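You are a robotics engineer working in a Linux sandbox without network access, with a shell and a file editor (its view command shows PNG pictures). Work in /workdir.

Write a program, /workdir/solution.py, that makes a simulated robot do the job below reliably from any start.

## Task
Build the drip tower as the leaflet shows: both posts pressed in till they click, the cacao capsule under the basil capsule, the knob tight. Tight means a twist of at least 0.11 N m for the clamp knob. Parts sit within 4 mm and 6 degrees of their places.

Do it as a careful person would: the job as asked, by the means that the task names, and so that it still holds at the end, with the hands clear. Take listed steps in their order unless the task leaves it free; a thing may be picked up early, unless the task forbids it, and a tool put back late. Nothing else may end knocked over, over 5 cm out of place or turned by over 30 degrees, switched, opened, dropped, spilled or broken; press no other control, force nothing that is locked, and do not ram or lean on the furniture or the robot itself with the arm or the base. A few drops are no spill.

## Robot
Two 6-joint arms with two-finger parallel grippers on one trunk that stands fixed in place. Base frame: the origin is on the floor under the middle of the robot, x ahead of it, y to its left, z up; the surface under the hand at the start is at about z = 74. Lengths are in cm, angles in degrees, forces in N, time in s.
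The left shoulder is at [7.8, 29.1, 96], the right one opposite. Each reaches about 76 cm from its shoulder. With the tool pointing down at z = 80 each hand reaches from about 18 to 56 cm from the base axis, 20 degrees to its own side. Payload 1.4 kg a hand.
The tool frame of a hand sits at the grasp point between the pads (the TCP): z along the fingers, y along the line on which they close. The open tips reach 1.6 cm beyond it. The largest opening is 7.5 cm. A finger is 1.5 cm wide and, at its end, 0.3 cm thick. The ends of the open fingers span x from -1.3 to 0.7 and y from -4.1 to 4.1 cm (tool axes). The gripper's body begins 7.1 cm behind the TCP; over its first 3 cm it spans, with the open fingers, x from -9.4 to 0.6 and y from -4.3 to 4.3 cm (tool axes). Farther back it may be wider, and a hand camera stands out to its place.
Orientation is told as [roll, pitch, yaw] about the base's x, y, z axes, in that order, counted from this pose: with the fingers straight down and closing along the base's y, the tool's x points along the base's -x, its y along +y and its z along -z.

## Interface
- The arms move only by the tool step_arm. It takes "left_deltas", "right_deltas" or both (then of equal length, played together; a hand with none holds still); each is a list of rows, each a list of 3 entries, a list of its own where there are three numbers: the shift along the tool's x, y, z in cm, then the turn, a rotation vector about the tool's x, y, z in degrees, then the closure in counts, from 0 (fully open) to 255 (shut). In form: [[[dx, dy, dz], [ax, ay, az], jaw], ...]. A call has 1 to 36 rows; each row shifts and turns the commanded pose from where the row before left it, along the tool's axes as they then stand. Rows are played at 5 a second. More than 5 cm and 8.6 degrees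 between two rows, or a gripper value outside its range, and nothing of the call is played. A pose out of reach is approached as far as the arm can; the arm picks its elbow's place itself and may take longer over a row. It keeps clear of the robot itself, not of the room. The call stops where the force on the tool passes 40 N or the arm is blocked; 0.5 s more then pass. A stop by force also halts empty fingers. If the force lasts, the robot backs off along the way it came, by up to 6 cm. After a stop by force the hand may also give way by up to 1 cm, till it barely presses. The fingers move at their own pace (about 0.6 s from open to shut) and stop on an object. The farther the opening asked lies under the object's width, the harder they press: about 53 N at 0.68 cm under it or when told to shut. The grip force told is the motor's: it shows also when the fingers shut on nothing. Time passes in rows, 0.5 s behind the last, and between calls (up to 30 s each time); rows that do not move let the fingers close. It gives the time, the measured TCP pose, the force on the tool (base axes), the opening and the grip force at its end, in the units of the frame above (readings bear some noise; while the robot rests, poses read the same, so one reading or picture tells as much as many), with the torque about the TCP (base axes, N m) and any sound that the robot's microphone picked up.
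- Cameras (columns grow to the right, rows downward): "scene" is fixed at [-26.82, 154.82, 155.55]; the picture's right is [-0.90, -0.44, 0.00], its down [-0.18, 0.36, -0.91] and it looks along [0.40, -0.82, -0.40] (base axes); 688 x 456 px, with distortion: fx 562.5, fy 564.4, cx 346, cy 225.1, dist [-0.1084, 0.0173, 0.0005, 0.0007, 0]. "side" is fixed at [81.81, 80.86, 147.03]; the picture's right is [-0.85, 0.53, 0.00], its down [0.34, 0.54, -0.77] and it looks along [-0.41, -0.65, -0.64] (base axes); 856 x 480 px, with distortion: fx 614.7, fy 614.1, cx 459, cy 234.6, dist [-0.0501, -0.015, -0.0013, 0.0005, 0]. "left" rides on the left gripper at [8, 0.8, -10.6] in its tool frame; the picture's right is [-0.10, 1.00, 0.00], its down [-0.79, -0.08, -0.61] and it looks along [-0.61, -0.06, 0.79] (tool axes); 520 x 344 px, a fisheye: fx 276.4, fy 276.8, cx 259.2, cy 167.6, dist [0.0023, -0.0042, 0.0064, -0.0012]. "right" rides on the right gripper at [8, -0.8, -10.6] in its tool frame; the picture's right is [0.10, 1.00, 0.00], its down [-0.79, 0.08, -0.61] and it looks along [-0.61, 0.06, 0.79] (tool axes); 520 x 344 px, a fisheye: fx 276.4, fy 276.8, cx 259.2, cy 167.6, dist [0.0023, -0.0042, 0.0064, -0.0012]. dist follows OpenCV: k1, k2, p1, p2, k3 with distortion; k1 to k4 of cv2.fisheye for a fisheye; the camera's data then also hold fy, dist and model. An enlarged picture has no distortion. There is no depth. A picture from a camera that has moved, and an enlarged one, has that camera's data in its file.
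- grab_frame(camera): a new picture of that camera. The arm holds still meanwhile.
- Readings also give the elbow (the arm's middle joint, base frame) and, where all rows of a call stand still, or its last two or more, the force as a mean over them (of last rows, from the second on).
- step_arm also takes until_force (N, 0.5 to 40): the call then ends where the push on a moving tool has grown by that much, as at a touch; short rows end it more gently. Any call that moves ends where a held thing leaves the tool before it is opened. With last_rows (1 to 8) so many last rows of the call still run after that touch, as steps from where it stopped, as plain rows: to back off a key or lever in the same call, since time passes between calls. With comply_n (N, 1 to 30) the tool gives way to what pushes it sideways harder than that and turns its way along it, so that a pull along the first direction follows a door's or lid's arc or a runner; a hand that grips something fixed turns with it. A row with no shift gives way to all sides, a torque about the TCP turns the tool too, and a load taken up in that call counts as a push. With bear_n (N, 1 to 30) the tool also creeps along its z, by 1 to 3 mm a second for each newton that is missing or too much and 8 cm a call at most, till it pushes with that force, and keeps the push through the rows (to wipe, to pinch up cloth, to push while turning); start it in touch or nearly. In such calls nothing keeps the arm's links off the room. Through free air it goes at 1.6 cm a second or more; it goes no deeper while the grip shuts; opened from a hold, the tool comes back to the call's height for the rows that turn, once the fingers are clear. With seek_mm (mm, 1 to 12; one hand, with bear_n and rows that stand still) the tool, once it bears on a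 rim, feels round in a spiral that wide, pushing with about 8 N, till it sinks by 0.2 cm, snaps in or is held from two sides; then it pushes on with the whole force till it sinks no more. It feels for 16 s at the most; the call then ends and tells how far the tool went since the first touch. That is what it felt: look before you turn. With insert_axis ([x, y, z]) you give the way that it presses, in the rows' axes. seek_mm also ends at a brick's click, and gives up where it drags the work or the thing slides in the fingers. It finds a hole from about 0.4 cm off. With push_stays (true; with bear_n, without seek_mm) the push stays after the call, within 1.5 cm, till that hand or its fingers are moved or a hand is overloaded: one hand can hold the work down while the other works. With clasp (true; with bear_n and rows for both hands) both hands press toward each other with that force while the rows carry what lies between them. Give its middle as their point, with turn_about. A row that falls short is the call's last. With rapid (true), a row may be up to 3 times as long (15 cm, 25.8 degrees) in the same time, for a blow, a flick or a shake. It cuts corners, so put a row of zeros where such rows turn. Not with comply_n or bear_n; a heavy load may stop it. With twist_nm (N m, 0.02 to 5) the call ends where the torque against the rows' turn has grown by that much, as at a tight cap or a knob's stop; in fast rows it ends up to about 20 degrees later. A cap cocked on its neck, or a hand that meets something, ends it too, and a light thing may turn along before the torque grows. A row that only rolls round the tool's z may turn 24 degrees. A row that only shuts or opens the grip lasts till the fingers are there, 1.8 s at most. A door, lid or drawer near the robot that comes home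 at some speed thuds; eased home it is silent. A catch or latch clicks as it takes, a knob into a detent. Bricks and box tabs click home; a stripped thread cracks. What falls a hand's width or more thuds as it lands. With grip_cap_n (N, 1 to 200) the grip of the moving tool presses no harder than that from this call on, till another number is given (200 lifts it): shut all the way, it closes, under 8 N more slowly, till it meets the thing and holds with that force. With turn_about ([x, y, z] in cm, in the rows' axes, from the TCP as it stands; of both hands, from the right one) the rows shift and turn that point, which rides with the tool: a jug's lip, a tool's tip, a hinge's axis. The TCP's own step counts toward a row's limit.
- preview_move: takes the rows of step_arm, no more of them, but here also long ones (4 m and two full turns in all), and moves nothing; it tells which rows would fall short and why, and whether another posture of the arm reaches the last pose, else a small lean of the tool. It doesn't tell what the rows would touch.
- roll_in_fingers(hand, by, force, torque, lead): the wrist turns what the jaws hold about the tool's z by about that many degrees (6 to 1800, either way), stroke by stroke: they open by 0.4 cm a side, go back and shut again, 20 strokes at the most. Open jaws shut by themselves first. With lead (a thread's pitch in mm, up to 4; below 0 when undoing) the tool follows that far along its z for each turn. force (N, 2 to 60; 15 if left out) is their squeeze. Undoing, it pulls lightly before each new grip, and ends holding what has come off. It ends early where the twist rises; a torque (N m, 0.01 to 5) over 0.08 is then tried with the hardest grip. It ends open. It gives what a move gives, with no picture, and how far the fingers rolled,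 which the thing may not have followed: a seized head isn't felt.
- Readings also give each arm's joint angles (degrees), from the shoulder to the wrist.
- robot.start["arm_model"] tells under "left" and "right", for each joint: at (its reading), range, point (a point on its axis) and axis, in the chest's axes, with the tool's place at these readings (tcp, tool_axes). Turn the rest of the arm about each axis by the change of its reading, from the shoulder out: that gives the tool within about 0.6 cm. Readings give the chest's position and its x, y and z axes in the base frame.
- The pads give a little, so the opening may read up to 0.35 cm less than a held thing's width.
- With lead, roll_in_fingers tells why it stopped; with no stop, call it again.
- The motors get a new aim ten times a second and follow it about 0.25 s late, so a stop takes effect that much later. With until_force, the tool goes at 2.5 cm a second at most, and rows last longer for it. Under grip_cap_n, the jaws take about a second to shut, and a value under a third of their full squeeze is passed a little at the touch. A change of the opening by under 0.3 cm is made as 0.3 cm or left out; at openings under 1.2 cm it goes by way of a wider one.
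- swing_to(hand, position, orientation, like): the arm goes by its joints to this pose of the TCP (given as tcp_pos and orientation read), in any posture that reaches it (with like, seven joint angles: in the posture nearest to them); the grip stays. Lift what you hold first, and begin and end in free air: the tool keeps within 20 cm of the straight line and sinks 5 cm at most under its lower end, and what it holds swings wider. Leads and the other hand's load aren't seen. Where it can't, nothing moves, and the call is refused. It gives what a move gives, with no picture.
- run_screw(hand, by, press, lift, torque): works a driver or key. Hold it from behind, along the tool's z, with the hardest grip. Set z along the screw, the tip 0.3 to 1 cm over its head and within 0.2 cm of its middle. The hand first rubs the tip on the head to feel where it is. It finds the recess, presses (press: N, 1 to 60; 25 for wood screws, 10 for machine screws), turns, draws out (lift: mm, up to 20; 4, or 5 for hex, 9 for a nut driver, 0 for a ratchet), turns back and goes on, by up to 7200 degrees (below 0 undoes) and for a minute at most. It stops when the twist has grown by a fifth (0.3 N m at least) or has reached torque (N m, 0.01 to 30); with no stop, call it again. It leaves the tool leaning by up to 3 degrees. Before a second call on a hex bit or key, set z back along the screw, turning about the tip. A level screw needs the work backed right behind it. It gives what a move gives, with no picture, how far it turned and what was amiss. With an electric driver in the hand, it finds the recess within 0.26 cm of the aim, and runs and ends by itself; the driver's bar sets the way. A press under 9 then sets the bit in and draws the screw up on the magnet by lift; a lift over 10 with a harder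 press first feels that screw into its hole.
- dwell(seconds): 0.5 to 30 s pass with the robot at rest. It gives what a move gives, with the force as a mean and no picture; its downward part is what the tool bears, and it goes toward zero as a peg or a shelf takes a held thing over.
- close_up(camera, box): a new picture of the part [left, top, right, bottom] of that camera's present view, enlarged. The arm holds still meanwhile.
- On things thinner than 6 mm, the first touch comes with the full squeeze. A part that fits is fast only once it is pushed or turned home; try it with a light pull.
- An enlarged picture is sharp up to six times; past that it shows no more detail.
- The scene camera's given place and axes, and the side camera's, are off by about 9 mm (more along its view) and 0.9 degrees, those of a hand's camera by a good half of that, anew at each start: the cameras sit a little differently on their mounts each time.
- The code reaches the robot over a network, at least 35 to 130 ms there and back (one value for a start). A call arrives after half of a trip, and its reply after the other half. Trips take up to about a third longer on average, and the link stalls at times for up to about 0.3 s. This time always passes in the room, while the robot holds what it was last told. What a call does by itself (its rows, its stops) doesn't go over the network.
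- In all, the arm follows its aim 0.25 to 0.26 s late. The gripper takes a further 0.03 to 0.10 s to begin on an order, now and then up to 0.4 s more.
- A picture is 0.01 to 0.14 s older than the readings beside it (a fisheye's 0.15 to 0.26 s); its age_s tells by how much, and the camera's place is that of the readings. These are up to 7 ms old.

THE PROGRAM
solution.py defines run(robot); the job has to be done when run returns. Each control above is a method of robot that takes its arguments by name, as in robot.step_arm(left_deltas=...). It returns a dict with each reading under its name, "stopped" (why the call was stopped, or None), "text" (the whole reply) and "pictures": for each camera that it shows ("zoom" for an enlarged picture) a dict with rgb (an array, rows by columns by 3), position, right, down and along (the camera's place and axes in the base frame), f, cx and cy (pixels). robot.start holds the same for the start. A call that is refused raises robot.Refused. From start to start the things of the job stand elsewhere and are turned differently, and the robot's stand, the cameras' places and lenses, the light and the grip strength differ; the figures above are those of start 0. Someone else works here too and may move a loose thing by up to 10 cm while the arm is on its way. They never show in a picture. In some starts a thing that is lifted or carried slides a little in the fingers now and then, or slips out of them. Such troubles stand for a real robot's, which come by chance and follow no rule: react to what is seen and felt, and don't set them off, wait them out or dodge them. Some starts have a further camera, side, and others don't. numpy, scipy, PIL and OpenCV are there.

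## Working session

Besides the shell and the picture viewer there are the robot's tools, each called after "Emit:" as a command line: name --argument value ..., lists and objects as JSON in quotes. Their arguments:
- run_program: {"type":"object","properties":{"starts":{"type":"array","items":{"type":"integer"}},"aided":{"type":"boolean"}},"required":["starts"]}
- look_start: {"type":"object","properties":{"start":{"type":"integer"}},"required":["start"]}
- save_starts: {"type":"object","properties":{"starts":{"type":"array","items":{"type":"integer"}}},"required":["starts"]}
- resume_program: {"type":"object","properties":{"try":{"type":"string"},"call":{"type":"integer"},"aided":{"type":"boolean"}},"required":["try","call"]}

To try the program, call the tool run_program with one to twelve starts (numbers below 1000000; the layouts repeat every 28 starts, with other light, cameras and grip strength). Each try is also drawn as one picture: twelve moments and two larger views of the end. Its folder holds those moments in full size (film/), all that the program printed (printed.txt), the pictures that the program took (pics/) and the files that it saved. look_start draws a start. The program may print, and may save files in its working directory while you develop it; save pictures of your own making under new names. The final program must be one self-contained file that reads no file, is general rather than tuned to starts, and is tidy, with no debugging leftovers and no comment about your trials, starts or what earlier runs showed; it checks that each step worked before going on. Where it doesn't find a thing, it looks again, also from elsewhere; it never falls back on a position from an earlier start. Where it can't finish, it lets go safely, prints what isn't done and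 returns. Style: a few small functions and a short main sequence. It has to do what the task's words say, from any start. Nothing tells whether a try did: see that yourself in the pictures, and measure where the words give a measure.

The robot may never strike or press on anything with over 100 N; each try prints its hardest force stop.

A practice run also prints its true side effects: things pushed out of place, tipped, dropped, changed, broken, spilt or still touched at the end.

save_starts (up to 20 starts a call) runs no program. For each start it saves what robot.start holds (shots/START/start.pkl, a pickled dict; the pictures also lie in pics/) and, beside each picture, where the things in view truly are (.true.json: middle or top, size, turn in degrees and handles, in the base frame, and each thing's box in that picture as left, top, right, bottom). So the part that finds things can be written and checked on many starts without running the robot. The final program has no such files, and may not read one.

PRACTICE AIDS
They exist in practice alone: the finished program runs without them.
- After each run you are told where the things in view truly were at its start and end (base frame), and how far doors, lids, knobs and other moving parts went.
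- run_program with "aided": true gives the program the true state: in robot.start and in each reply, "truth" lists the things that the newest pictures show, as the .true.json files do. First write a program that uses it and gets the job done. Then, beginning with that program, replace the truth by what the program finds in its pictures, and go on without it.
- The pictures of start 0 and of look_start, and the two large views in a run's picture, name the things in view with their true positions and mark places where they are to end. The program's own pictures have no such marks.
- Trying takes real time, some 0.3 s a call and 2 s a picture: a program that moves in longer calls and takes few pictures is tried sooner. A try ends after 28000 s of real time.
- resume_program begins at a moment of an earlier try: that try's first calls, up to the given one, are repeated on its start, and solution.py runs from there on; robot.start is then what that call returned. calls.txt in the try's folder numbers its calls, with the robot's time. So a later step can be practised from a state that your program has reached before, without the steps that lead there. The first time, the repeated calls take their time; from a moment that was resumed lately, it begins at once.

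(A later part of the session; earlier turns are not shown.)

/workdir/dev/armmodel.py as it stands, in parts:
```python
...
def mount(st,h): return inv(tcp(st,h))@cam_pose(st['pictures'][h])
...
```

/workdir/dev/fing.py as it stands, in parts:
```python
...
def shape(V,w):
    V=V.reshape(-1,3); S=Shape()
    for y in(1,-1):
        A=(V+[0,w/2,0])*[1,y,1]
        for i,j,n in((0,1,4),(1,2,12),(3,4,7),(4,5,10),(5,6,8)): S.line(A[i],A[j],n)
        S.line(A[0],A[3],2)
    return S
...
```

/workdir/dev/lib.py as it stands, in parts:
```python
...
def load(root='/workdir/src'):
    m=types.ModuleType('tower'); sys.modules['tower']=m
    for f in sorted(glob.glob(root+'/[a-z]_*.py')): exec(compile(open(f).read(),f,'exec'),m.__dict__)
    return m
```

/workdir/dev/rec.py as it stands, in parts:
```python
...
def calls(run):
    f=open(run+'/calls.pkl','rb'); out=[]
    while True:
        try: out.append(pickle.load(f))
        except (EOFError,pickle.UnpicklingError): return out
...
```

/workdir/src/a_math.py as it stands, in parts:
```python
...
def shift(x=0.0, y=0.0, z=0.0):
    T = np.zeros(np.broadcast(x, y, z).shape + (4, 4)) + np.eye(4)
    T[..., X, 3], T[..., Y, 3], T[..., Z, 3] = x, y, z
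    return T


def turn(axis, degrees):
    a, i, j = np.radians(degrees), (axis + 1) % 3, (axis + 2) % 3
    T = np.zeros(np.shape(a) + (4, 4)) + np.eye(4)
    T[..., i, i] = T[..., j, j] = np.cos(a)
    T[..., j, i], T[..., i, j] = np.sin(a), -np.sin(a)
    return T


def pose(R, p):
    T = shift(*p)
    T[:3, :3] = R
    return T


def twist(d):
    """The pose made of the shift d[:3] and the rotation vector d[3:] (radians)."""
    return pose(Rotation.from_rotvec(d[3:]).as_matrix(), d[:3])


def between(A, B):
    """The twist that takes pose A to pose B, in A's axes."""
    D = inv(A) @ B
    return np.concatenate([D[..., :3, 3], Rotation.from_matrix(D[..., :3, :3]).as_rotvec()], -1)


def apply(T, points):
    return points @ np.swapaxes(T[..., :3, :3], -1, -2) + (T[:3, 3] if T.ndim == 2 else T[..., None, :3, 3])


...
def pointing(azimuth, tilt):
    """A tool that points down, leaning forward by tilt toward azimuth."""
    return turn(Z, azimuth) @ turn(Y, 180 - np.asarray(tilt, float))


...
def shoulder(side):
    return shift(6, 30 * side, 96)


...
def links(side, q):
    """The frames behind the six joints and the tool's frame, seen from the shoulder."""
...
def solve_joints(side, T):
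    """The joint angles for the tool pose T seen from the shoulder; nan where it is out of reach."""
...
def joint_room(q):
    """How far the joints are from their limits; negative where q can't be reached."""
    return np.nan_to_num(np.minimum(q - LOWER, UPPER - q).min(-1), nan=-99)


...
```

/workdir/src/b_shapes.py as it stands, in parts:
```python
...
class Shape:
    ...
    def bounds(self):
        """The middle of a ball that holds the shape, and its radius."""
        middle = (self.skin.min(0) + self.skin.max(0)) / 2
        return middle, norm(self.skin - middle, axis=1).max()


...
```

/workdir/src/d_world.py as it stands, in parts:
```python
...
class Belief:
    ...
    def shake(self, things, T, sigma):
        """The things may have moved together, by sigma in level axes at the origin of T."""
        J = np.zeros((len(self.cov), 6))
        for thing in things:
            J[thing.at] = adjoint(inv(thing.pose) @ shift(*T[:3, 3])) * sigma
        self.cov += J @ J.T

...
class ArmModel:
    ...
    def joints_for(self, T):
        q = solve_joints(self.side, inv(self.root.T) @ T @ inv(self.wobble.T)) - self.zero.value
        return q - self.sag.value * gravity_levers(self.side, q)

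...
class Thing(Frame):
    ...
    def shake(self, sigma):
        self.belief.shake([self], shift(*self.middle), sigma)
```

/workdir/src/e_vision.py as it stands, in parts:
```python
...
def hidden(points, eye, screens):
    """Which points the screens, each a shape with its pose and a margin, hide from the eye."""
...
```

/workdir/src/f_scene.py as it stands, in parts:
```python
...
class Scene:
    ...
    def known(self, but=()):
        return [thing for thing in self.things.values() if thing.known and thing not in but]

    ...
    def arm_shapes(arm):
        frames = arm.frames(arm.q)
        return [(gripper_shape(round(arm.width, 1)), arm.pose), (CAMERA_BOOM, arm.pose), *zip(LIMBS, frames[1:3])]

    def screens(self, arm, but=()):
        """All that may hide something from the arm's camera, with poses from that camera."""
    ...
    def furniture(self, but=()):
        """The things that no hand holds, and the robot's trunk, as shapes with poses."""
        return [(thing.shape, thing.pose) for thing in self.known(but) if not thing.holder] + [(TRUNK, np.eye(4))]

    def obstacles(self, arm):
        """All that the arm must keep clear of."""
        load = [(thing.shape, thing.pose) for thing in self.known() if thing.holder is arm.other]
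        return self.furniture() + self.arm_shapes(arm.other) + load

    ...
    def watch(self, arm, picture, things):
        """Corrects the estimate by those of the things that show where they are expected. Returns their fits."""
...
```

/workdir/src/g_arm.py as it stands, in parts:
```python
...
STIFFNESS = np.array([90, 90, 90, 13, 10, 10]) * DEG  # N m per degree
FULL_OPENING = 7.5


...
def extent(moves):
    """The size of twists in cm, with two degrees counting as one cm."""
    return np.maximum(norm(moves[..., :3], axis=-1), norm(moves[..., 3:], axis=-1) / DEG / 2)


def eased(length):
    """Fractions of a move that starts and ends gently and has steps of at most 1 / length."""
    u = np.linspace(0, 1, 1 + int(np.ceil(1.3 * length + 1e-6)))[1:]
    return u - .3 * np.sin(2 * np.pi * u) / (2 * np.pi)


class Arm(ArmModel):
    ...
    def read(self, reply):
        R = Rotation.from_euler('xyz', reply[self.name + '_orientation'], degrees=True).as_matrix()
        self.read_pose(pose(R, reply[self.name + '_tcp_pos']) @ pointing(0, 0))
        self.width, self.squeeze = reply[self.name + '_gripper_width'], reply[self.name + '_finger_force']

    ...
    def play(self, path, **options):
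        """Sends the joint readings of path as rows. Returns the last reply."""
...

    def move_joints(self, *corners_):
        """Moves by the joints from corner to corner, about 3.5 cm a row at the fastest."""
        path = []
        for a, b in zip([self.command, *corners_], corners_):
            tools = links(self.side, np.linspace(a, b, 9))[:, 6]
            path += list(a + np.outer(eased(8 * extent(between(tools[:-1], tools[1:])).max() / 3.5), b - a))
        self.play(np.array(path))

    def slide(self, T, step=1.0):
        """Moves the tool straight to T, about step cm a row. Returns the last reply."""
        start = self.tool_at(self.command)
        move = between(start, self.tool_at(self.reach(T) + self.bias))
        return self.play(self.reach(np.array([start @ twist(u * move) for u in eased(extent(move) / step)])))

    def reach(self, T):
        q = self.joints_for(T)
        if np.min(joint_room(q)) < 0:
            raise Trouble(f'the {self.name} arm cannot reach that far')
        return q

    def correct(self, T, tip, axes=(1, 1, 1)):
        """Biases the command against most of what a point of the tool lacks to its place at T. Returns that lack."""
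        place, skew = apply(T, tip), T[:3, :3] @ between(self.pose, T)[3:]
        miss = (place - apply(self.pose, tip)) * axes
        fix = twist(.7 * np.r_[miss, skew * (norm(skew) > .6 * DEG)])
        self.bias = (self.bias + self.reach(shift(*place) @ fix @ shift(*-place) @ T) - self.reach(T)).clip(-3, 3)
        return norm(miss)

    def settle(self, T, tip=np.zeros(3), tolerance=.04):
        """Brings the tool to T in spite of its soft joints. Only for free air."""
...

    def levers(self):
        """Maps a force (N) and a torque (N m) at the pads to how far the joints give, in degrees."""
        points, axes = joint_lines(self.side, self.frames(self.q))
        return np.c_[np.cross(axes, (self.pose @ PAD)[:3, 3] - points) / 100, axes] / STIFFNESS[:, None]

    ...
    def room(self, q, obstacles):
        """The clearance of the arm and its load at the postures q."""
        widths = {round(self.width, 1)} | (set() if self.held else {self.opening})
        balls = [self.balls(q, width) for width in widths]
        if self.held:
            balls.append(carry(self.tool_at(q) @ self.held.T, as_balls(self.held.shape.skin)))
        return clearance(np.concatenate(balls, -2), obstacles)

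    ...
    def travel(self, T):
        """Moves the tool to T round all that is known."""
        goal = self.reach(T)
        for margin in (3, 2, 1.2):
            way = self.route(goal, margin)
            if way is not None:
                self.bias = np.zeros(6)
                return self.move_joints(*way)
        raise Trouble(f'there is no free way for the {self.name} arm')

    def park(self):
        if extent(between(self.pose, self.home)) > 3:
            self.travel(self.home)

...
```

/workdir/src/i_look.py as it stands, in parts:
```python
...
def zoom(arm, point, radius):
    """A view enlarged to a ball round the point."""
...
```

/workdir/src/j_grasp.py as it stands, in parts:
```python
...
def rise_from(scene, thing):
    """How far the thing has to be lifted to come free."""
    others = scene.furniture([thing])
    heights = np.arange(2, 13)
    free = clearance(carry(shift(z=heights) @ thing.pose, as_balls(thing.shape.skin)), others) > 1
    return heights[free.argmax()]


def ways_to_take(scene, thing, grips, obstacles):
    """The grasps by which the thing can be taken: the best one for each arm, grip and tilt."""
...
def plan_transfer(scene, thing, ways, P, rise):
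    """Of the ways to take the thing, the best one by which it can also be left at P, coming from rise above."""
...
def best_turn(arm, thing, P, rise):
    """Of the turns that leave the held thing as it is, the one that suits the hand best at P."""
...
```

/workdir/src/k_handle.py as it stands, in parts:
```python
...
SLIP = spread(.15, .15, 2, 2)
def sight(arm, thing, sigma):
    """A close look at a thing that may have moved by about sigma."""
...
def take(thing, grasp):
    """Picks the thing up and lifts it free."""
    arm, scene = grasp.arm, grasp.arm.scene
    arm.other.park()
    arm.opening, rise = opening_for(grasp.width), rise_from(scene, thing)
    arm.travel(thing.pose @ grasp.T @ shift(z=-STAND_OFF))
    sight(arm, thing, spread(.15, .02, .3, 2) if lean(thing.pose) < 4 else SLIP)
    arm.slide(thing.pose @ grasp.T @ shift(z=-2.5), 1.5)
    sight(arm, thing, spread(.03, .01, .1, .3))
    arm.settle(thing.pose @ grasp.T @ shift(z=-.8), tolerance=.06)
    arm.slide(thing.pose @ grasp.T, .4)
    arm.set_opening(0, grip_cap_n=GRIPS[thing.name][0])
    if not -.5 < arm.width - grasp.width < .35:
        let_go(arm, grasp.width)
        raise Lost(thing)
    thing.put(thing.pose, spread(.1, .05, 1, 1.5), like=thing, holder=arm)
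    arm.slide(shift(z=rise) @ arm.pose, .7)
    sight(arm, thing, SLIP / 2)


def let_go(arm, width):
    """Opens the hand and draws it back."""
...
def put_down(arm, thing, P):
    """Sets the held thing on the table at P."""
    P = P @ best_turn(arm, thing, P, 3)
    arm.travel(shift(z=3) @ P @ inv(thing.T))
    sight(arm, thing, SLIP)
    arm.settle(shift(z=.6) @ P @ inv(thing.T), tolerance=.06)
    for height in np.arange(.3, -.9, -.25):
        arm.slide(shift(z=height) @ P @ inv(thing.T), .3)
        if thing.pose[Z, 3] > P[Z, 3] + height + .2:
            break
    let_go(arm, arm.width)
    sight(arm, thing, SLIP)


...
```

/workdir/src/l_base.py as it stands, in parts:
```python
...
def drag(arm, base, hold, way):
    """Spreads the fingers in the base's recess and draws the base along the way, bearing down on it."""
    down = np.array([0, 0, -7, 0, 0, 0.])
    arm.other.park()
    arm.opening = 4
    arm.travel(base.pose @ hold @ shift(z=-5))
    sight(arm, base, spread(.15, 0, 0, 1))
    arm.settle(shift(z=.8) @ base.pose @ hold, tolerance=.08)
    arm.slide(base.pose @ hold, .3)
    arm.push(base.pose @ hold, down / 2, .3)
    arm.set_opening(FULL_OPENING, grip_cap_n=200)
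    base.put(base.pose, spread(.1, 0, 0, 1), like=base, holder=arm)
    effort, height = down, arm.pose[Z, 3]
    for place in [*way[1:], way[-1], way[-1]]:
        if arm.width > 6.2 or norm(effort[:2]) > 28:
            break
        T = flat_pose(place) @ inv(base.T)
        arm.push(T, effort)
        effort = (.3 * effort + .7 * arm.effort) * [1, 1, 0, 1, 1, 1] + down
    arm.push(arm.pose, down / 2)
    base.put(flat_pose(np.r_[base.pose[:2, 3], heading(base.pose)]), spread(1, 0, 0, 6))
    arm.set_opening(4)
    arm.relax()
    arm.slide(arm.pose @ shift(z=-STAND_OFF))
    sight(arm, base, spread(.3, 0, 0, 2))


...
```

View /workdir/tmp/a.png

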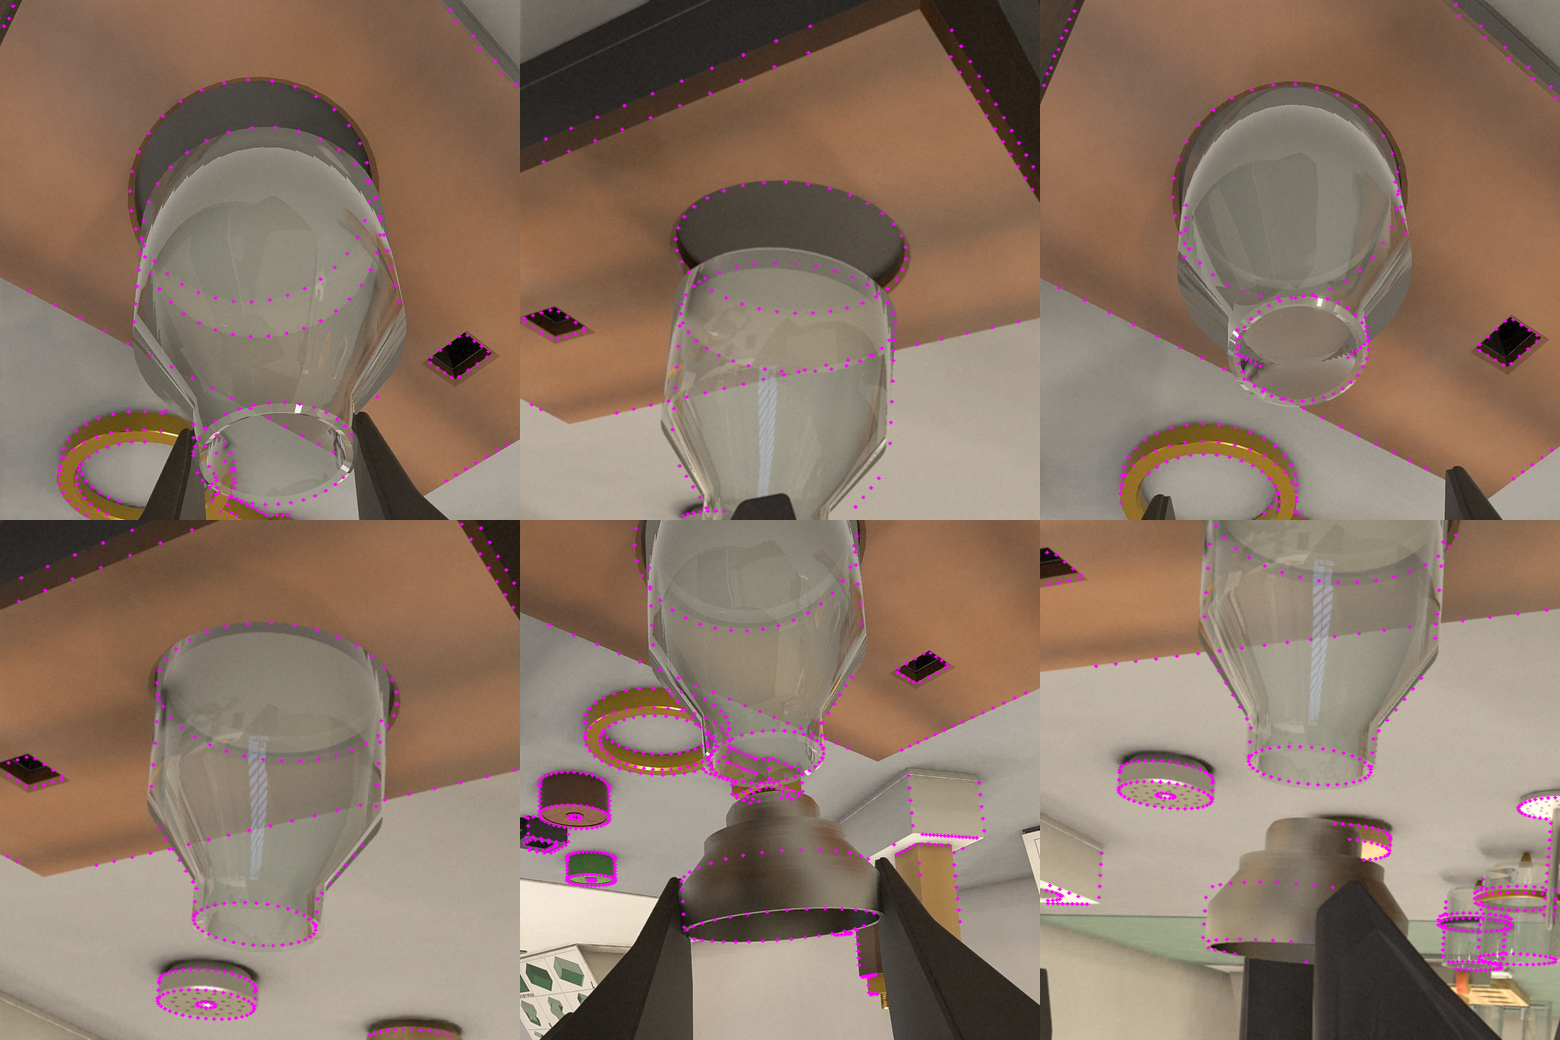

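```bash
cd /workdir/dev; cat rec.py lib.py; cat > t9.py <<'E'
import view,numpy as np,pickle,sys,harness as H,lib,rec,glob
import matplotlib; matplotlib.use('Agg'); import matplotlib.pyplot as plt
E
python3 -c "import matplotlib" ; python3 - <<'E'
import pickle
L=pickle.load(open('/workdir/runs/013_start1/calls.pkl','rb'))
print(type(L))
E
```

```text
"""dev: recorder / replayer of robot replies"""
import pickle, cv2, numpy as np, time, os
def pack(r):
    r=dict(r)
    if r.get('pictures'): r['pictures']={k:{**p,'rgb':cv2.imencode('.png',p['rgb'],[cv2.IMWRITE_PNG_COMPRESSION,1])[1]} for k,p in r['pictures'].items()}
    return r
def unpack(r):
    r=dict(r)
    if r.get('pictures'): r['pictures']={k:{**p,'rgb':cv2.imdecode(p['rgb'],1)} for k,p in r['pictures'].items()}
    return r
class Recorder:
    def __init__(s,robot,path='calls.pkl'):
        s.robot,s.start,s.Refused,s.n,s.last=robot,robot.start,robot.Refused,0,robot.start; s.f=open(path,'wb'); pickle.dump(('start',{},pack(robot.start)),s.f); s.truth={}; s.note(robot.start)
    def note(s,r):
        for t in r.get('truth') or []: s.truth[t['name']]=t
    def __getattr__(s,name):
        if name.startswith('_'): raise AttributeError(name)
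        def call(**kw):
            r=getattr(s.robot,name)(**kw); s.n+=1; s.last=r; s.note(r); pickle.dump((name,kw,pack(r)),s.f); s.f.flush(); return r
        return call
def calls(run):
    f=open(run+'/calls.pkl','rb'); out=[]
    while True:
        try: out.append(pickle.load(f))
        except (EOFError,pickle.UnpicklingError): return out
class End(BaseException): pass
class Replay:
    class Refused(Exception): pass
    def __init__(s,run,n=0,stop=10**9):
        s.log=calls(run); s.start=s.last=unpack(s.log[0][2]); s.n=n; s.stop=min(stop,len(s.log)-1); s.truth={}; s.note(s.start)
    note=Recorder.note
    def __getattr__(s,name):
        if name.startswith('_'): raise AttributeError(name)
        def call(**kw):
            if s.n>=s.stop: raise End('end')
            s.n+=1; k,a,r=s.log[s.n]
            if k!=name: raise End(f'diverged at {s.n}: {k} recorded, {name} asked')
            s.last=unpack(r); s.note(r); return s.last
        return call
"""dev: load the src modules into one namespace (file names kept for tracebacks)"""
import glob, sys, types, os
def load(root='/workdir/src'):
    m=types.ModuleType('tower'); sys.modules['tower']=m
    for f in sorted(glob.glob(root+'/[a-z]_*.py')): exec(compile(open(f).read(),f,'exec'),m.__dict__)
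    return m
<class 'tuple'>Traceback (most recent call last):
  File "<string>", line 1, in <module>
    import matplotlib
ModuleNotFoundError: No module named 'matplotlib'
```

```bash
cd /workdir/dev; export OMP_NUM_THREADS=1 OPENBLAS_NUM_THREADS=1; cat > t9.py <<'E'
"""dev: joint lag against direction"""
import numpy as np,sys,lib,rec
from scipy.spatial.transform import Rotation
np.set_printoptions(precision=2,suppress=True,linewidth=220,legacy='1.25')
m=lib.load()
def tool(r,n): return m.pose(Rotation.from_euler('xyz',r[n+'_orientation'],degrees=True).as_matrix(),r[n+'_tcp_pos'])@m.pointing(0,0)
def moves(run):
    L=rec.calls('/workdir/runs/'+run); cmd={n:tool(L[0][2],n) for n in('left','right')}; out=[]; last=L[0][2]
    for i,(k,a,r) in enumerate(L):
        if 't' not in r: continue
        for n,s in(('left',1),('right',-1)):
            Q=lambda T:m.solve_joints(s,m.inv(m.shoulder(s))@T)
            if k=='step_arm' and n+'_deltas' in a:
                path=[cmd[n]]
                for d,w,j in a[n+'_deltas']: path.append(path[-1]@m.twist(np.r_[d,np.radians(w)]))
                cmd[n]=path[-1]; out.append((i,n,'move',Q(np.array(path)),Q(tool(last,n)),Q(tool(r,n)),r[n+'_gripper_width']))
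                if r['stopped']: cmd[n]=tool(r,n)
            elif k=='dwell': out.append((i,n,'dwell',Q(cmd[n][None]),Q(tool(last,n)),Q(tool(r,n)),0))
        last=r
    return out
if __name__=='__main__':
    for i,n,k,p,q0,q1,w in moves(sys.argv[1]):
        if n==sys.argv[2] and int(sys.argv[3])<=i<=int(sys.argv[4]): print(i,k,len(p)-1,'dcmd',p[-1]-p[0],'dq',q1-q0,'lag',p[-1]-q1)
E
python3 t9.py 013_start1 left 357 420 | cut -c1-200
```

```text
357 dwell 0 dcmd [0. 0. 0. 0. 0. 0.] dq [-0.    0.03 -0.05  0.02 -0.   -0.  ] lag [ 0.   -0.49  0.11  0.13  0.01 -0.  ]
359 move 16 dcmd [-38.08  21.98 -16.64 -31.52  -4.8   -8.28] dq [-38.02  21.18 -16.69 -30.73  -4.94  -8.03] lag [-0.06  0.3   0.23 -0.71  0.15 -0.26]
360 dwell 0 dcmd [0. 0. 0. 0. 0. 0.] dq [ 0.02 -0.04  0.    0.02  0.11  0.02] lag [-0.08  0.34  0.23 -0.73  0.03 -0.28]
363 move 4 dcmd [  1.04  10.47 -12.39   1.82   2.69   1.91] dq [  0.97  10.18 -11.49   0.59   2.54   1.76] lag [-0.01  0.62 -0.67  0.5   0.19 -0.13]
364 dwell 0 dcmd [0. 0. 0. 0. 0. 0.] dq [ 0.05 -0.02 -0.06  0.08 -0.04 -0.04] lag [-0.05  0.64 -0.61  0.42  0.23 -0.09]
367 move 3 dcmd [ 0.77  5.82 -8.4   2.46  2.66  3.14] dq [ 0.6   6.09 -8.56  2.38  2.74  3.21] lag [ 0.11  0.37 -0.45  0.5   0.15 -0.16]
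368 move 1 dcmd [-0.08 -0.06  0.37 -0.31 -0.03 -0.14] dq [ 0.03  0.02 -0.16  0.14  0.02  0.02] lag [ 0.01  0.29  0.08  0.05  0.1  -0.31]
369 move 1 dcmd [-0.03 -0.07  0.53 -0.45 -0.02 -0.02] dq [-0.13 -0.17  0.95 -0.67 -0.19 -0.09] lag [ 0.11  0.38 -0.34  0.27  0.27 -0.24]
370 move 1 dcmd [ 0.03  0.13 -0.36  0.22  0.02  0.02] dq [ 0.09  0.31 -0.48  0.27  0.07  0.06] lag [ 0.05  0.21 -0.22  0.22  0.22 -0.28]
371 move 1 dcmd [-0.03 -0.   -0.21  0.21 -0.02 -0.02] dq [ 0.03  0.03 -0.12  0.19 -0.05 -0.05] lag [-0.01  0.17 -0.3   0.24  0.25 -0.26]
372 move 3 dcmd [-0.    2.72 -4.11  1.39 -0.   -0.  ] dq [-0.09  2.53 -4.1   1.27  0.1   0.02] lag [ 0.08  0.36 -0.31  0.36  0.15 -0.28]
373 move 2 dcmd [-0.  0. -0.  0.  0. -0.] dq [ 0.05  0.52 -0.62  0.79  0.04 -0.19] lag [ 0.03 -0.16  0.31 -0.44  0.12 -0.08]
374 move 4 dcmd [-0.06 -1.03 -2.13  3.48 -0.14  0.06] dq [ 0.05 -0.53 -1.54  2.78 -0.07  0.08] lag [-0.08 -0.66 -0.28  0.26  0.05 -0.11]
375 dwell 0 dcmd [0. 0. 0. 0. 0. 0.] dq [ 0.    0.01  0.02 -0.03  0.    0.  ] lag [-0.08 -0.67 -0.3   0.3   0.05 -0.11]
377 move 19 dcmd [ 38.4  -52.79  78.79 -25.79   6.35   8.55] dq [ 38.15 -53.45  78.77 -25.59   6.38   8.59] lag [ 0.17 -0.01 -0.28  0.1   0.03 -0.14]
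379 dwell 0 dcmd [0. 0. 0. 0. 0. 0.] dq [0. 0. 0. 0. 0. 0.] lag [-0.06 -0.02 -0.2   0.01 -0.07 -0.24]
382 move 2 dcmd [ 0.14  1.26  0.96 -1.99  0.28 -0.08] dq [ 0.07  1.23  0.75 -2.08 -0.01 -0.03] lag [ 0.    0.01  0.01  0.1   0.22 -0.28]
383 move 1 dcmd [-0.13 -0.02  0.09 -0.08 -0.09 -0.09] dq [-0.02 -0.03  0.3  -0.17 -0.07 -0.14] lag [-0.11  0.02 -0.2   0.2   0.2  -0.24]
384 move 1 dcmd [-0.11  0.02 -0.2   0.17 -0.08 -0.08] dq [-0.17 -0.    0.01 -0.01 -0.05 -0.05] lag [-0.05  0.04 -0.41  0.38  0.17 -0.27]
385 move 1 dcmd [ 0.02  0.03 -0.22  0.19  0.01  0.01] dq [ 0.01  0.01 -0.17  0.26  0.06  0.09] lag [-0.04  0.06 -0.47  0.31  0.12 -0.34]
386 move 1 dcmd [ 0.03  0.05 -0.2   0.14  0.02  0.02] dq [ 0.07  0.07 -0.6   0.54  0.08 -0.02] lag [-0.08  0.05 -0.06 -0.09  0.06 -0.3 ]
387 dwell 0 dcmd [0. 0. 0. 0. 0. 0.] dq [ 0.01  0.   -0.03  0.03  0.01  0.01] lag [-0.09  0.04 -0.03 -0.12  0.05 -0.31]
390 move 1 dcmd [ 0.17 -0.04  0.04  0.05  0.36 -0.08] dq [ 0.12 -0.02  0.05 -0.09  0.35 -0.06] lag [-0.04  0.03 -0.05  0.02  0.06 -0.32]
391 move 1 dcmd [ 0.03 -0.03  0.32 -0.28  0.02  0.02] dq [-0.05  0.03  0.06  0.01 -0.04 -0.02] lag [ 0.04 -0.02  0.21 -0.27  0.13 -0.28]
392 move 1 dcmd [ 0.06 -0.02  0.18 -0.16  0.04  0.04] dq [ 0.11  0.05  0.36 -0.3   0.07  0.09] lag [-0.02 -0.1   0.04 -0.13  0.1  -0.33]
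393 move 1 dcmd [-0.03 -0.02 -0.15  0.17 -0.02 -0.02] dq [-0.01 -0.03 -0.05  0.07 -0.01 -0.01] lag [-0.03 -0.09 -0.07 -0.03  0.09 -0.34]
394 move 1 dcmd [-0.02 -0.01 -0.12  0.12 -0.01 -0.01] dq [0. 0. 0. 0. 0. 0.] lag [-0.05 -0.1  -0.19  0.1   0.07 -0.36]
395 dwell 0 dcmd [0. 0. 0. 0. 0. 0.] dq [0. 0. 0. 0. 0. 0.] lag [-0.05 -0.1  -0.19  0.1   0.07 -0.36]
398 move 1 dcmd [ 0.07 -0.05  0.04  0.02  0.07  0.01] dq [0. 0. 0. 0. 0. 0.] lag [ 0.02 -0.15 -0.15  0.12  0.14 -0.34]
399 move 1 dcmd [ 0.02 -0.04 -0.09  0.13  0.01  0.02] dq [-0.01 -0.   -0.02  0.02 -0.08 -0.08] lag [ 0.06 -0.19 -0.22  0.23  0.24 -0.25]
400 move 1 dcmd [ 0.01 -0.04 -0.07  0.11  0.01  0.01] dq [ 0.03  0.03 -0.17  0.25  0.11  0.03] lag [ 0.04 -0.26 -0.12  0.09  0.14 -0.27]
401 move 1 dcmd [ 0.02 -0.02 -0.06  0.08  0.02  0.02] dq [0. 0. 0. 0. 0. 0.] lag [ 0.07 -0.28 -0.17  0.17  0.16 -0.26]
402 move 1 dcmd [ 0.03 -0.02 -0.05  0.08  0.02  0.02] dq [ 0.03  0.02  0.03 -0.05  0.02  0.02] lag [ 0.06 -0.32 -0.26  0.3   0.15 -0.26]
403 dwell 0 dcmd [0. 0. 0. 0. 0. 0.] dq [-0.03 -0.04  0.    0.04 -0.02 -0.02] lag [ 0.09 -0.28 -0.27  0.26  0.17 -0.24]
406 move 1 dcmd [ 0.08 -0.03 -0.01  0.06  0.11  0.02] dq [ 0.01  0.01 -0.02  0.01  0.01  0.01] lag [ 0.16 -0.32 -0.26  0.32  0.27 -0.23]
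407 move 1 dcmd [ 0.05 -0.04 -0.06  0.1   0.03  0.04] dq [ 0.15 -0.04 -0.06  0.31  0.04 -0.01] lag [ 0.06 -0.32 -0.25  0.11  0.26 -0.18]
408 move 1 dcmd [-0.07  0.05 -0.2   0.14 -0.05 -0.05] dq [-0.05 -0.04  0.06 -0.01  0.03  0.03] lag [ 0.04 -0.23 -0.51  0.27  0.18 -0.27]
409 move 1 dcmd [-0.01  0.08 -0.24  0.16 -0.01 -0.01] dq [-0.06  0.04 -0.5   0.36 -0.03 -0.06] lag [ 0.1  -0.19 -0.25  0.06  0.21 -0.22]
410 move 1 dcmd [ 0.03  0.04  0.19 -0.22  0.02  0.02] dq [ 0.09 -0.01 -0.04  0.06  0.06  0.06] lag [ 0.04 -0.13 -0.02 -0.22  0.16 -0.26]
411 dwell 0 dcmd [0. 0. 0. 0. 0. 0.] dq [0. 0. 0. 0. 0. 0.] lag [ 0.04 -0.13 -0.02 -0.22  0.16 -0.26]
414 move 2 dcmd [ 0.05  0.27  0.31 -0.61  0.09 -0.01] dq [ 0.04  0.02  0.29 -0.41 -0.03 -0.05] lag [ 0.04  0.13 -0.   -0.41  0.28 -0.22]
415 move 2 dcmd [-0.06  0.26  0.34 -0.61 -0.04 -0.05] dq [-0.13  0.19  0.07 -0.47 -0.03  0.02] lag [ 0.11  0.19  0.28 -0.55  0.26 -0.29]
416 move 2 dcmd [-0.03 -0.65 -0.49  1.13 -0.02 -0.02] dq [ 0.03 -0.02  0.01  0.42 -0.   -0.  ] lag [ 0.05 -0.43 -0.22  0.16  0.24 -0.31]
417 dwell 0 dcmd [0. 0. 0. 0. 0. 0.] dq [ 0.   -0.01 -0.01  0.02  0.    0.  ] lag [ 0.05 -0.42 -0.21  0.14  0.24 -0.31]
420 move 1 dcmd [ 0.01 -0.08  0.02  0.14  0.1  -0.08] dq [ 0.06 -0.09 -0.02  0.13  0.17 -0.03] lag [ 0.01 -0.41 -0.17  0.14  0.17 -0.36]
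```

```bash
cd /workdir/dev; export OMP_NUM_THREADS=1 OPENBLAS_NUM_THREADS=1; cat > t10.py <<'E'
from t9 import *
run,arm,a,b=sys.argv[1:5]; s=1 if arm=='left' else -1; L=rec.calls('/workdir/runs/'+run)
F=lambda q:m.links(s,q)[6]
np.set_printoptions(formatter={'float':lambda x:f'{x:6.2f}'})
for i,n,k,p,q0,q1,w in moves(run):
    if n==arm and int(a)<=i<=int(b):
        J=np.delete(L[i][2][n+'_joint angles'],2)
        print(i,k[0],'dcmd',10*(F(p[-1])-F(p[0]))[:3,3],'lag mm',10*(F(p[-1])-F(q1))[:3,3],'jlag',p[-1]-J,'q',J[1:4])
E
python3 t10.py 013_start1 left 377 450 | cut -c1-200
```

```text
377 m dcmd [-350.87 -200.75  50.10] lag mm [ -0.02  -1.77   1.62] jlag [  0.14  -0.04  -0.15   0.03   0.00  -0.22] q [ 15.70 120.70  -2.30]
379 d dcmd [  0.00   0.00   0.00] lag mm [  1.08  -0.57   1.32] jlag [ -0.06  -0.04  -0.25   0.03   0.00  -0.22] q [ 15.70 120.80  -2.30]
382 m dcmd [ -0.54   0.37 -10.28] lag mm [  0.33   0.90  -0.36] jlag [ -0.03   0.01   0.00   0.14   0.18  -0.30] q [ 16.90 121.50  -4.40]
383 m dcmd [  0.45   0.70  -0.22] lag mm [  1.49   0.70   0.62] jlag [ -0.15  -0.01  -0.21   0.16   0.09  -0.29] q [ 16.90 121.80  -4.50]
384 m dcmd [  0.92   0.03   0.65] lag mm [  1.51  -0.07   1.28] jlag [ -0.07   0.02  -0.31   0.33   0.11  -0.27] q [ 16.90 121.70  -4.50]
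385 m dcmd [  0.28  -0.54   0.65] lag mm [  1.69  -0.61   1.63] jlag [ -0.05   0.04  -0.43   0.32   0.12  -0.36] q [ 16.90 121.60  -4.30]
386 m dcmd [  0.24  -0.57   0.44] lag mm [  1.13   0.22   0.27] jlag [ -0.02  -0.00  -0.02  -0.03   0.14  -0.34] q [ 17.00 121.00  -3.80]
387 d dcmd [  0.00   0.00   0.00] lag mm [  1.13   0.32   0.17] jlag [ -0.02  -0.00  -0.02  -0.03   0.14  -0.34] q [ 17.00 121.00  -3.80]
390 m dcmd [ -0.40   0.18  -0.05] lag mm [  0.63   0.40   0.02] jlag [ -0.06  -0.04   0.02   0.01   0.10  -0.32] q [ 17.00 121.00  -3.80]
391 m dcmd [ -0.70   0.53  -1.01] lag mm [  0.04   0.42  -0.39] jlag [ -0.02  -0.07   0.14  -0.27   0.12  -0.30] q [ 17.00 121.20  -3.80]
392 m dcmd [ -0.60   0.16  -0.58] lag mm [  0.73   0.18   0.83] jlag [  0.03  -0.09   0.02  -0.13   0.06  -0.25] q [ 17.00 121.50  -4.10]
393 m dcmd [  0.35  -0.16   0.68] lag mm [  0.98   0.03   1.21] jlag [  0.01  -0.11  -0.13   0.05   0.04  -0.27] q [ 17.00 121.50  -4.10]
394 m dcmd [  0.27  -0.15   0.47] lag mm [  1.26  -0.12   1.68] jlag [ -0.01  -0.12  -0.25   0.17   0.03  -0.29] q [ 17.00 121.50  -4.10]
395 d dcmd [  0.00   0.00   0.00] lag mm [  1.26  -0.12   1.68] jlag [ -0.01  -0.12  -0.25   0.17   0.03  -0.29] q [ 17.00 121.50  -4.10]
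398 m dcmd [ -0.45  -0.07   0.07] lag mm [  0.81  -0.19   1.76] jlag [  0.06  -0.17  -0.21   0.19   0.10  -0.28] q [ 17.00 121.50  -4.10]
399 m dcmd [ -0.02  -0.19   0.53] lag mm [  0.79  -0.28   2.18] jlag [  0.08  -0.21  -0.20   0.22   0.11  -0.26] q [ 17.00 121.40  -4.00]
400 m dcmd [ -0.01  -0.11   0.46] lag mm [  0.68  -0.39   2.44] jlag [  0.10  -0.25  -0.17   0.13   0.12  -0.25] q [ 17.00 121.30  -3.80]
401 m dcmd [ -0.06  -0.17   0.31] lag mm [  0.63  -0.56   2.76] jlag [  0.12  -0.28  -0.22   0.21   0.14  -0.24] q [ 17.00 121.30  -3.80]
402 m dcmd [ -0.07  -0.17   0.32] lag mm [  0.76  -0.63   3.28] jlag [  0.04  -0.30  -0.28   0.19   0.16  -0.22] q [ 17.00 121.30  -3.70]
403 d dcmd [  0.00   0.00   0.00] lag mm [  0.66  -0.83   3.08] jlag [  0.14  -0.30  -0.28   0.29   0.16  -0.22] q [ 17.00 121.30  -3.80]
406 m dcmd [ -0.34  -0.15   0.13] lag mm [  0.32  -0.88   3.21] jlag [  0.23  -0.33  -0.29   0.25   0.26  -0.20] q [ 17.00 121.30  -3.70]
407 m dcmd [ -0.21  -0.25   0.40] lag mm [  1.31  -0.93   3.71] jlag [  0.08  -0.27  -0.35   0.16   0.20  -0.16] q [ 16.90 121.30  -3.50]
408 m dcmd [  0.71  -0.17   0.48] lag mm [  1.82  -1.61   4.19] jlag [  0.11  -0.22  -0.44   0.20   0.25  -0.22] q [ 16.90 121.20  -3.40]
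409 m dcmd [  0.55  -0.53   0.49] lag mm [  0.97  -1.14   2.78] jlag [  0.10  -0.24  -0.19   0.05   0.24  -0.23] q [ 17.00 120.70  -3.10]
410 m dcmd [ -0.40   0.18  -0.89] lag mm [  0.96  -0.56   1.69] jlag [  0.03  -0.10   0.00  -0.17   0.26  -0.20] q [ 16.90 120.70  -3.10]
411 d dcmd [  0.00   0.00   0.00] lag mm [  0.96  -0.56   1.69] jlag [  0.03  -0.10   0.00  -0.17   0.26  -0.20] q [ 16.90 120.70  -3.10]
414 m dcmd [ -0.19   0.07  -2.45] lag mm [  1.28  -0.49   0.14] jlag [  0.07   0.08   0.02  -0.47   0.25  -0.21] q [ 17.00 121.00  -3.40]
415 m dcmd [  0.06   0.54  -2.54] lag mm [  0.04   0.15  -1.70] jlag [  0.11   0.24   0.26  -0.48   0.30  -0.26] q [ 17.10 121.10  -4.00]
416 m dcmd [  0.12   0.12   5.02] lag mm [  1.26  -0.73   4.21] jlag [  0.08  -0.41  -0.23   0.05   0.28  -0.28] q [ 17.10 121.10  -3.40]
417 d dcmd [  0.00   0.00   0.00] lag mm [  1.26  -0.73   4.11] jlag [  0.08  -0.41  -0.23   0.05   0.28  -0.28] q [ 17.10 121.10  -3.40]
420 m dcmd [ -0.13   0.55   0.15] lag mm [  1.23  -0.38   3.77] jlag [ -0.00  -0.39  -0.21   0.19   0.08  -0.36] q [ 17.00 121.10  -3.40]
421 m dcmd [  0.01   0.16   0.46] lag mm [  1.04  -0.62   4.23] jlag [ -0.02  -0.47  -0.12   0.19   0.17  -0.37] q [ 17.00 121.00  -3.30]
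422 m dcmd [ -0.14  -0.11   0.46] lag mm [  1.70  -0.64   3.49] jlag [  0.01  -0.33  -0.17  -0.01   0.09  -0.35] q [ 16.80 121.00  -3.00]
423 m dcmd [  0.44  -0.06  -0.40] lag mm [  1.64  -0.60   2.99] jlag [ -0.04  -0.22  -0.22   0.02   0.16  -0.39] q [ 16.80 121.00  -3.10]
424 m dcmd [  0.09   0.01  -0.47] lag mm [  1.43  -0.69   2.23] jlag [  0.05  -0.15  -0.18  -0.08   0.15  -0.39] q [ 16.80 121.00  -3.10]
425 d dcmd [  0.00   0.00   0.00] lag mm [  1.43  -0.69   2.23] jlag [ -0.05  -0.15  -0.18  -0.08   0.15  -0.39] q [ 16.80 121.00  -3.10]
428 m dcmd [ -0.10  -0.13   0.07] lag mm [  1.13  -0.92   2.39] jlag [  0.07  -0.14  -0.22  -0.03   0.17  -0.37] q [ 16.80 121.00  -3.10]
429 m dcmd [ -0.33  -0.24  -0.57] lag mm [  1.00  -0.56   1.52] jlag [  0.04  -0.08  -0.16  -0.05   0.21  -0.32] q [ 16.80 121.00  -3.20]
430 m dcmd [ -0.21   0.22  -0.79] lag mm [  0.79  -0.34   0.73] jlag [  0.04  -0.03  -0.00  -0.24   0.21  -0.32] q [ 16.80 121.00  -3.20]
431 m dcmd [ -0.22   0.23  -0.78] lag mm [  0.87  -0.32   0.45] jlag [  0.05   0.01   0.05  -0.24   0.22  -0.32] q [ 16.80 121.10  -3.40]
432 m dcmd [ -0.02   0.10  -0.46] lag mm [  1.26  -0.21   0.49] jlag [  0.04   0.05  -0.08  -0.25   0.11  -0.32] q [ 16.80 121.30  -3.50]
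433 d dcmd [  0.00   0.00   0.00] lag mm [  1.26  -0.31   0.49] jlag [  0.04   0.05  -0.08  -0.25   0.21  -0.32] q [ 16.80 121.30  -3.50]
436 m dcmd [ -0.22  -0.10   0.13] lag mm [  1.04  -0.41   0.62] jlag [  0.05   0.01  -0.05  -0.25   0.18  -0.28] q [ 16.80 121.30  -3.50]
437 d dcmd [  0.00   0.00   0.00] lag mm [  1.04  -0.41   0.72] jlag [  0.05   0.01  -0.05  -0.25   0.18  -0.28] q [ 16.80 121.30  -3.50]
440 m dcmd [ -0.01  -0.15   0.03] lag mm [  1.23  -0.36   0.75] jlag [ -0.03   0.03  -0.11  -0.21   0.09  -0.27] q [ 16.80 121.30  -3.50]
441 d dcmd [  0.00   0.00   0.00] lag mm [  1.23  -0.36   0.65] jlag [ -0.03   0.03  -0.11  -0.21   0.09  -0.27] q [ 16.80 121.30  -3.50]
444 m dcmd [ -0.17  -0.06  -0.02] lag mm [  0.96  -0.12   0.53] jlag [  0.01   0.01  -0.05  -0.18   0.15  -0.27] q [ 16.80 121.30  -3.60]
445 m dcmd [ -0.05  -0.04  -2.51] lag mm [  0.20  -0.36  -1.08] jlag [  0.12   0.24  -0.00  -0.25   0.26  -0.26] q [ 16.90 121.50  -4.10]
446 m dcmd [ -0.50   0.05  -2.53] lag mm [  1.00  -0.00  -1.21] jlag [ -0.02   0.31  -0.17  -0.13   0.19  -0.22] q [ 17.10 122.00  -4.80]
447 m dcmd [  0.35   0.25  -2.54] lag mm [  0.45   1.45  -1.35] jlag [ -0.09   0.15   0.06  -0.01   0.05  -0.28] q [ 17.60 122.00  -5.50]
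448 m dcmd [ -0.33   1.12  -2.54] lag mm [ -0.27   1.86  -2.90] jlag [ -0.06   0.20   0.16   0.04   0.10  -0.33] q [ 17.70 122.40  -6.20]
449 m dcmd [  0.30   0.15   9.95] lag mm [  2.03  -0.59   4.26] jlag [ -0.12  -0.51  -0.01  -0.29   0.06  -0.37] q [ 17.10 121.60  -3.60]
450 d dcmd [  0.00   0.00   0.00] lag mm [  2.03  -0.59   4.36] jlag [ -0.12  -0.51  -0.01  -0.19   0.06  -0.37] q [ 17.10 121.60  -3.70]
```

```bash
cd /workdir; python3 - <<'E'
import re
p='src/g_arm.py'; s=open(p).read()
a=s.index("    def correct(self"); b=s.index("    def levers(self")
s=s[:a]+'''    def aim(self, T, step=1.0):
        """Slides to T through free air, and learns how far friction and weight hold the joints back on such a way."""
        self.slide(T, step)
        self.bias = self.bias + self.reach(T) - self.q

    def drop_to(self, T):
        """Comes down to T from a little higher. Every joint runs as it did last time, so its lag is known."""
        goal = self.reach(T)
        away = self.reach(shift(z=1.2) @ T) - goal
        far = goal + self.bias + np.where(away < -.05, -1, 1) * np.maximum(np.abs(away), SLACK)
        self.play(np.vstack([self.by_joints(self.command, far, 1), far, self.by_joints(far, goal + self.bias, .4)]))
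        self.bias = self.bias + goal - self.q

'''+s[b:]
a=s.index("    def move_joints(self"); b=s.index("    def slide(self")
s=s[:a]+'''    def by_joints(self, a, b, step):
        """A path from posture a to posture b on which the tool makes about step cm a row."""
        tools = links(self.side, np.linspace(a, b, 9))[:, 6]
        return a + np.outer(eased(8 * extent(between(tools[:-1], tools[1:])).max() / step), b - a)

'''+s[b:]
s=s.replace("return self.move_joints(*way)","return self.play(np.vstack([self.by_joints(a, b, 3.5) for a, b in zip([self.command, *way], way)]))")
s=s.replace("FULL_OPENING = 7.5\n","SLACK = np.array([.5, .9, .9, 1, 1, 1])               # degrees that surely overcome a joint's friction\nFULL_OPENING = 7.5\n",1)
open(p,'w').write(s)
p='src/k_handle.py'; s=open(p).read()
s=s.replace('''    arm.slide(thing.pose @ grasp.T @ shift(z=-2.5), 1.5)
''','''    arm.aim(thing.pose @ grasp.T @ shift(z=-2.5), 1.5)
''').replace('''    arm.settle(thing.pose @ grasp.T @ shift(z=-.8), tolerance=.06)
    arm.slide(thing.pose @ grasp.T, .4)
''','''    arm.slide(thing.pose @ grasp.T, .6)
''').replace("arm.settle(shift(z=.6) @ P @ inv(thing.T), tolerance=.06)","arm.aim(shift(z=.6) @ P @ inv(thing.T), .6)")
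open(p,'w').write(s)
p='src/l_base.py'; s=open(p).read()
s=s.replace("arm.settle(shift(z=.8) @ base.pose @ hold, tolerance=.08)","arm.aim(shift(z=1.2) @ base.pose @ hold)")
open(p,'w').write(s)
E
cat > dev/x_photo.py <<'E'
import pickle
shots={}
for name in [FLASK,FUNNEL,GLASS,FILTER,CACAO,SPREADER,LID,KNOB,RESERVOIR,NEEDLE,SHORT_POST,LONG_POST,SMALL_ARM,LARGE_ARM]:
  try:
    thing=sc[name]; P0=thing.pose; ways=ways_to_take(sc,thing,GRIPS[name][1],sc.furniture([thing]))
    if not ways: m.say('NO WAY',name); continue
    best=None
    for g in ways[:12]:
        for x in (40,36,44):
          for y in (4,10,16):
            P=shift(x,y*g.arm.side,92)@turn(Z,180)
            pl=plan_transfer(sc,thing,[g],P,2)
            if pl and (best is None or pl.cost<best[0].cost): best=pl,P
    g,P=best; arm=g.arm; rise=rise_from(sc,thing); m.take(thing,g); T0=arm.pose
    P=P@best_turn(arm,thing,P,2); arm.travel(P@inv(thing.T)); o=arm.other; o.opening=7.5; out=shots[name]=[]
    for k in range(3):
        T=P@shift(z=-.5)@inv(thing.T)@shift(0,0,0); b=arm.bias; arm.drop_to(T); m.say('drop miss mm',10*(T-arm.pose)[:3,3],between(T,arm.pose)[3:]*57)
    for k in range(2):
        T=shift(z=-.8)@T; arm.slide(T,.4); m.say('down miss mm',10*(T-arm.pose)[:3,3])
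    def shoot(a):
        v=zoom(a,thing.middle,thing.shape.bounds[1]+.6); thing.shake(SLIP/6); f=sc.watch(a,v.picture,[thing]); m.say('shot',a.name,f[thing].score)
        out.append(dict(rgb=v.picture.rgb,f=v.picture.focal,c=v.picture.centre,T=inv(a.camera)@thing.pose,screens=[(s,T,g) for s,T,g in sc.screens(a,list(sc.things.values()))],own=a is arm))
    shoot(arm)
    for tilt in (5,30,52,78):
        p=thing.middle; az,d=(a.ravel() for a in np.meshgrid(np.arange(-150,151,10),(9,12,15))); tools=shift(*p)@pointing(az,tilt)@shift(z=-d); q=o.joints_for(tools)
        ok=np.flatnonzero(joint_room(q)>5); ok=ok[o.room(q[ok],sc.obstacles(o))>2.5] if len(ok) else ok
        if not len(ok): m.say('no view',tilt); continue
        scr=[(s,T,-.05) for s,T in sc.arm_shapes(arm)]; pts=apply(thing.pose,thing.shape.skin)
        c=[hidden(pts,(tools[i]@o.mount.T)[:3,3],scr).mean()*5+d[i]/10 for i in ok]
        try: o.travel(tools[ok[np.argmin(c)]]); shoot(o)
        except Trouble as e: m.say('no view',e)
    pickle.dump(shots,open('photos.pkl','wb')); o.park()
    arm.travel(shift(z=rise+.5)@P0@inv(thing.T)); sight(arm,thing,SLIP/4); T=shift(z=rise)@P0@inv(thing.T); arm.drop_to(T); arm.drop_to(T)
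    for h in np.linspace(rise,0,int(rise/1.2)+2)[1:]:
        T=shift(z=h)@P0@inv(thing.T); arm.slide(T,.4); m.say('back miss mm',10*(T-arm.pose)[:3,3])
        if (arm.pose-T)[2,3]>.6: break
    m.let_go(arm,g.width)
  except Trouble as e:
    m.say('TROUBLE',name,e)
    if any(a.held for a in sc.arms): break
E
echo '{"truth":1,"extra":"x_photo.py"}' > dev/cfg.json; ls runs/013_start1/ck_*; grep -n "build_in" runs/013_start1/log.txt | head -3; grep -n "settle\|correct" src/*.py
```

```text
runs/013_start1/ck_125_145.2.pkl
runs/013_start1/ck_158_187.4.pkl
runs/013_start1/ck_191_241.8.pkl
runs/013_start1/ck_357_389.6.pkl
runs/013_start1/ck_94_76.9.pkl
51: 191  241.8  build_in small flask
105: 357  389.6  build_in drip funnel
189:    persist(scene, lambda: scene[step.name] in scene.built, lambda: build_in(scene, step), 6)
src/k_handle.py:57:            arm.correct(T, tip, (1, 1, 0))
src/m_build.py:51:            arm.settle(P @ inv(thing.T), thing.T[:3, 3])
```

Emit:
resume_program --try "013_start1" --call 191 --aided true

```text
start 1: the program ran to its end; ended at 929 s after 400 calls; force stops 0; side effects: none; picture: runs/014_start1/film.png
truly, at the start (base frame, cm): tower base middle [48.4, 6.6, 75.5], turned -167.0 degrees; small flask middle [52.3, 48.5, 77.2], turned -114.0 degrees; drip funnel middle [71.1, 16.2, 79.1], turned -93.0 degrees; small ring arm middle [39.7, -12.2, 74.8], turned -90.0 degrees; large ring arm middle [49.5, -9.9, 74.8], turned -88.0 degrees; infusion glass middle [40.7, 51.9, 77.4], turned -91.0 degrees; stem filter middle [33.0, 30.2, 77.6], turned -171.0 degrees; cacao capsule middle [43.0, -26.9, 75.1], turned 116.0 degrees; basil capsule middle [52.2, -40.9, 75.1], turned -11.0 degrees; drip spreader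 middle [53.6, 22.1, 74.8], turned -80.0 degrees; rum reservoir middle [36.1, 42.6, 77.7], turned 30.0 degrees; reservoir lid middle [46.9, 35.0, 74.8], turned -73.0 degrees; valve needle middle [68.0, -24.1, 78.5], turned -62.0 degrees; long post middle [61.9, -12.5, 84.0], turned -62.0 degrees; short post middle [64.9, -18.3, 83.0], turned -62.0 degrees; clamp knob middle [35.3, -22.8, 75.3], turned -105.0 degrees
truly, at the end (base frame, cm): tower base middle [39.5, -3.7, 75.5], turned -175.0 degrees; small flask middle [54.3, 47.8, 77.2], turned 177.0 degrees; drip funnel middle [71.2, 15.8, 79.1], turned -93.0 degrees; small ring arm middle [39.2, -35.3, 74.8], turned 180.0 degrees; large ring arm middle [45.0, -16.4, 74.8], turned -165.0 degrees; infusion glass middle [80.5, 33.8, 76.9], turned -114.0 degrees; stem filter middle [32.9, 30.1, 77.6], turned -170.0 degrees; cacao capsule middle [42.9, -26.9, 75.1], turned 116.0 degrees; basil capsule middle [52.2, -40.9, 75.1], turned -11.0 degrees; drip spreader middle [53.6, 22.2, 74.8], turned -76.0 degrees; rum reservoir middle [63.7, 21.3, 77.5], turned 27.0 degrees; reservoir lid middle [39.6, 20.8, 74.8], turned 27.0 degrees; valve needle middle [68.0, -24.1, 78.5], turned -62.0 degrees; long post middle [61.7, -12.6, 84.0], turned -62.0 degrees; short post middle [54.3, -20.2, 75.4], turned 22.0 degrees; clamp knob middle [35.2, -22.8, 75.3], turned -105.0 degrees
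finished
0 built; calls 400 wall 741 cpu 18
```

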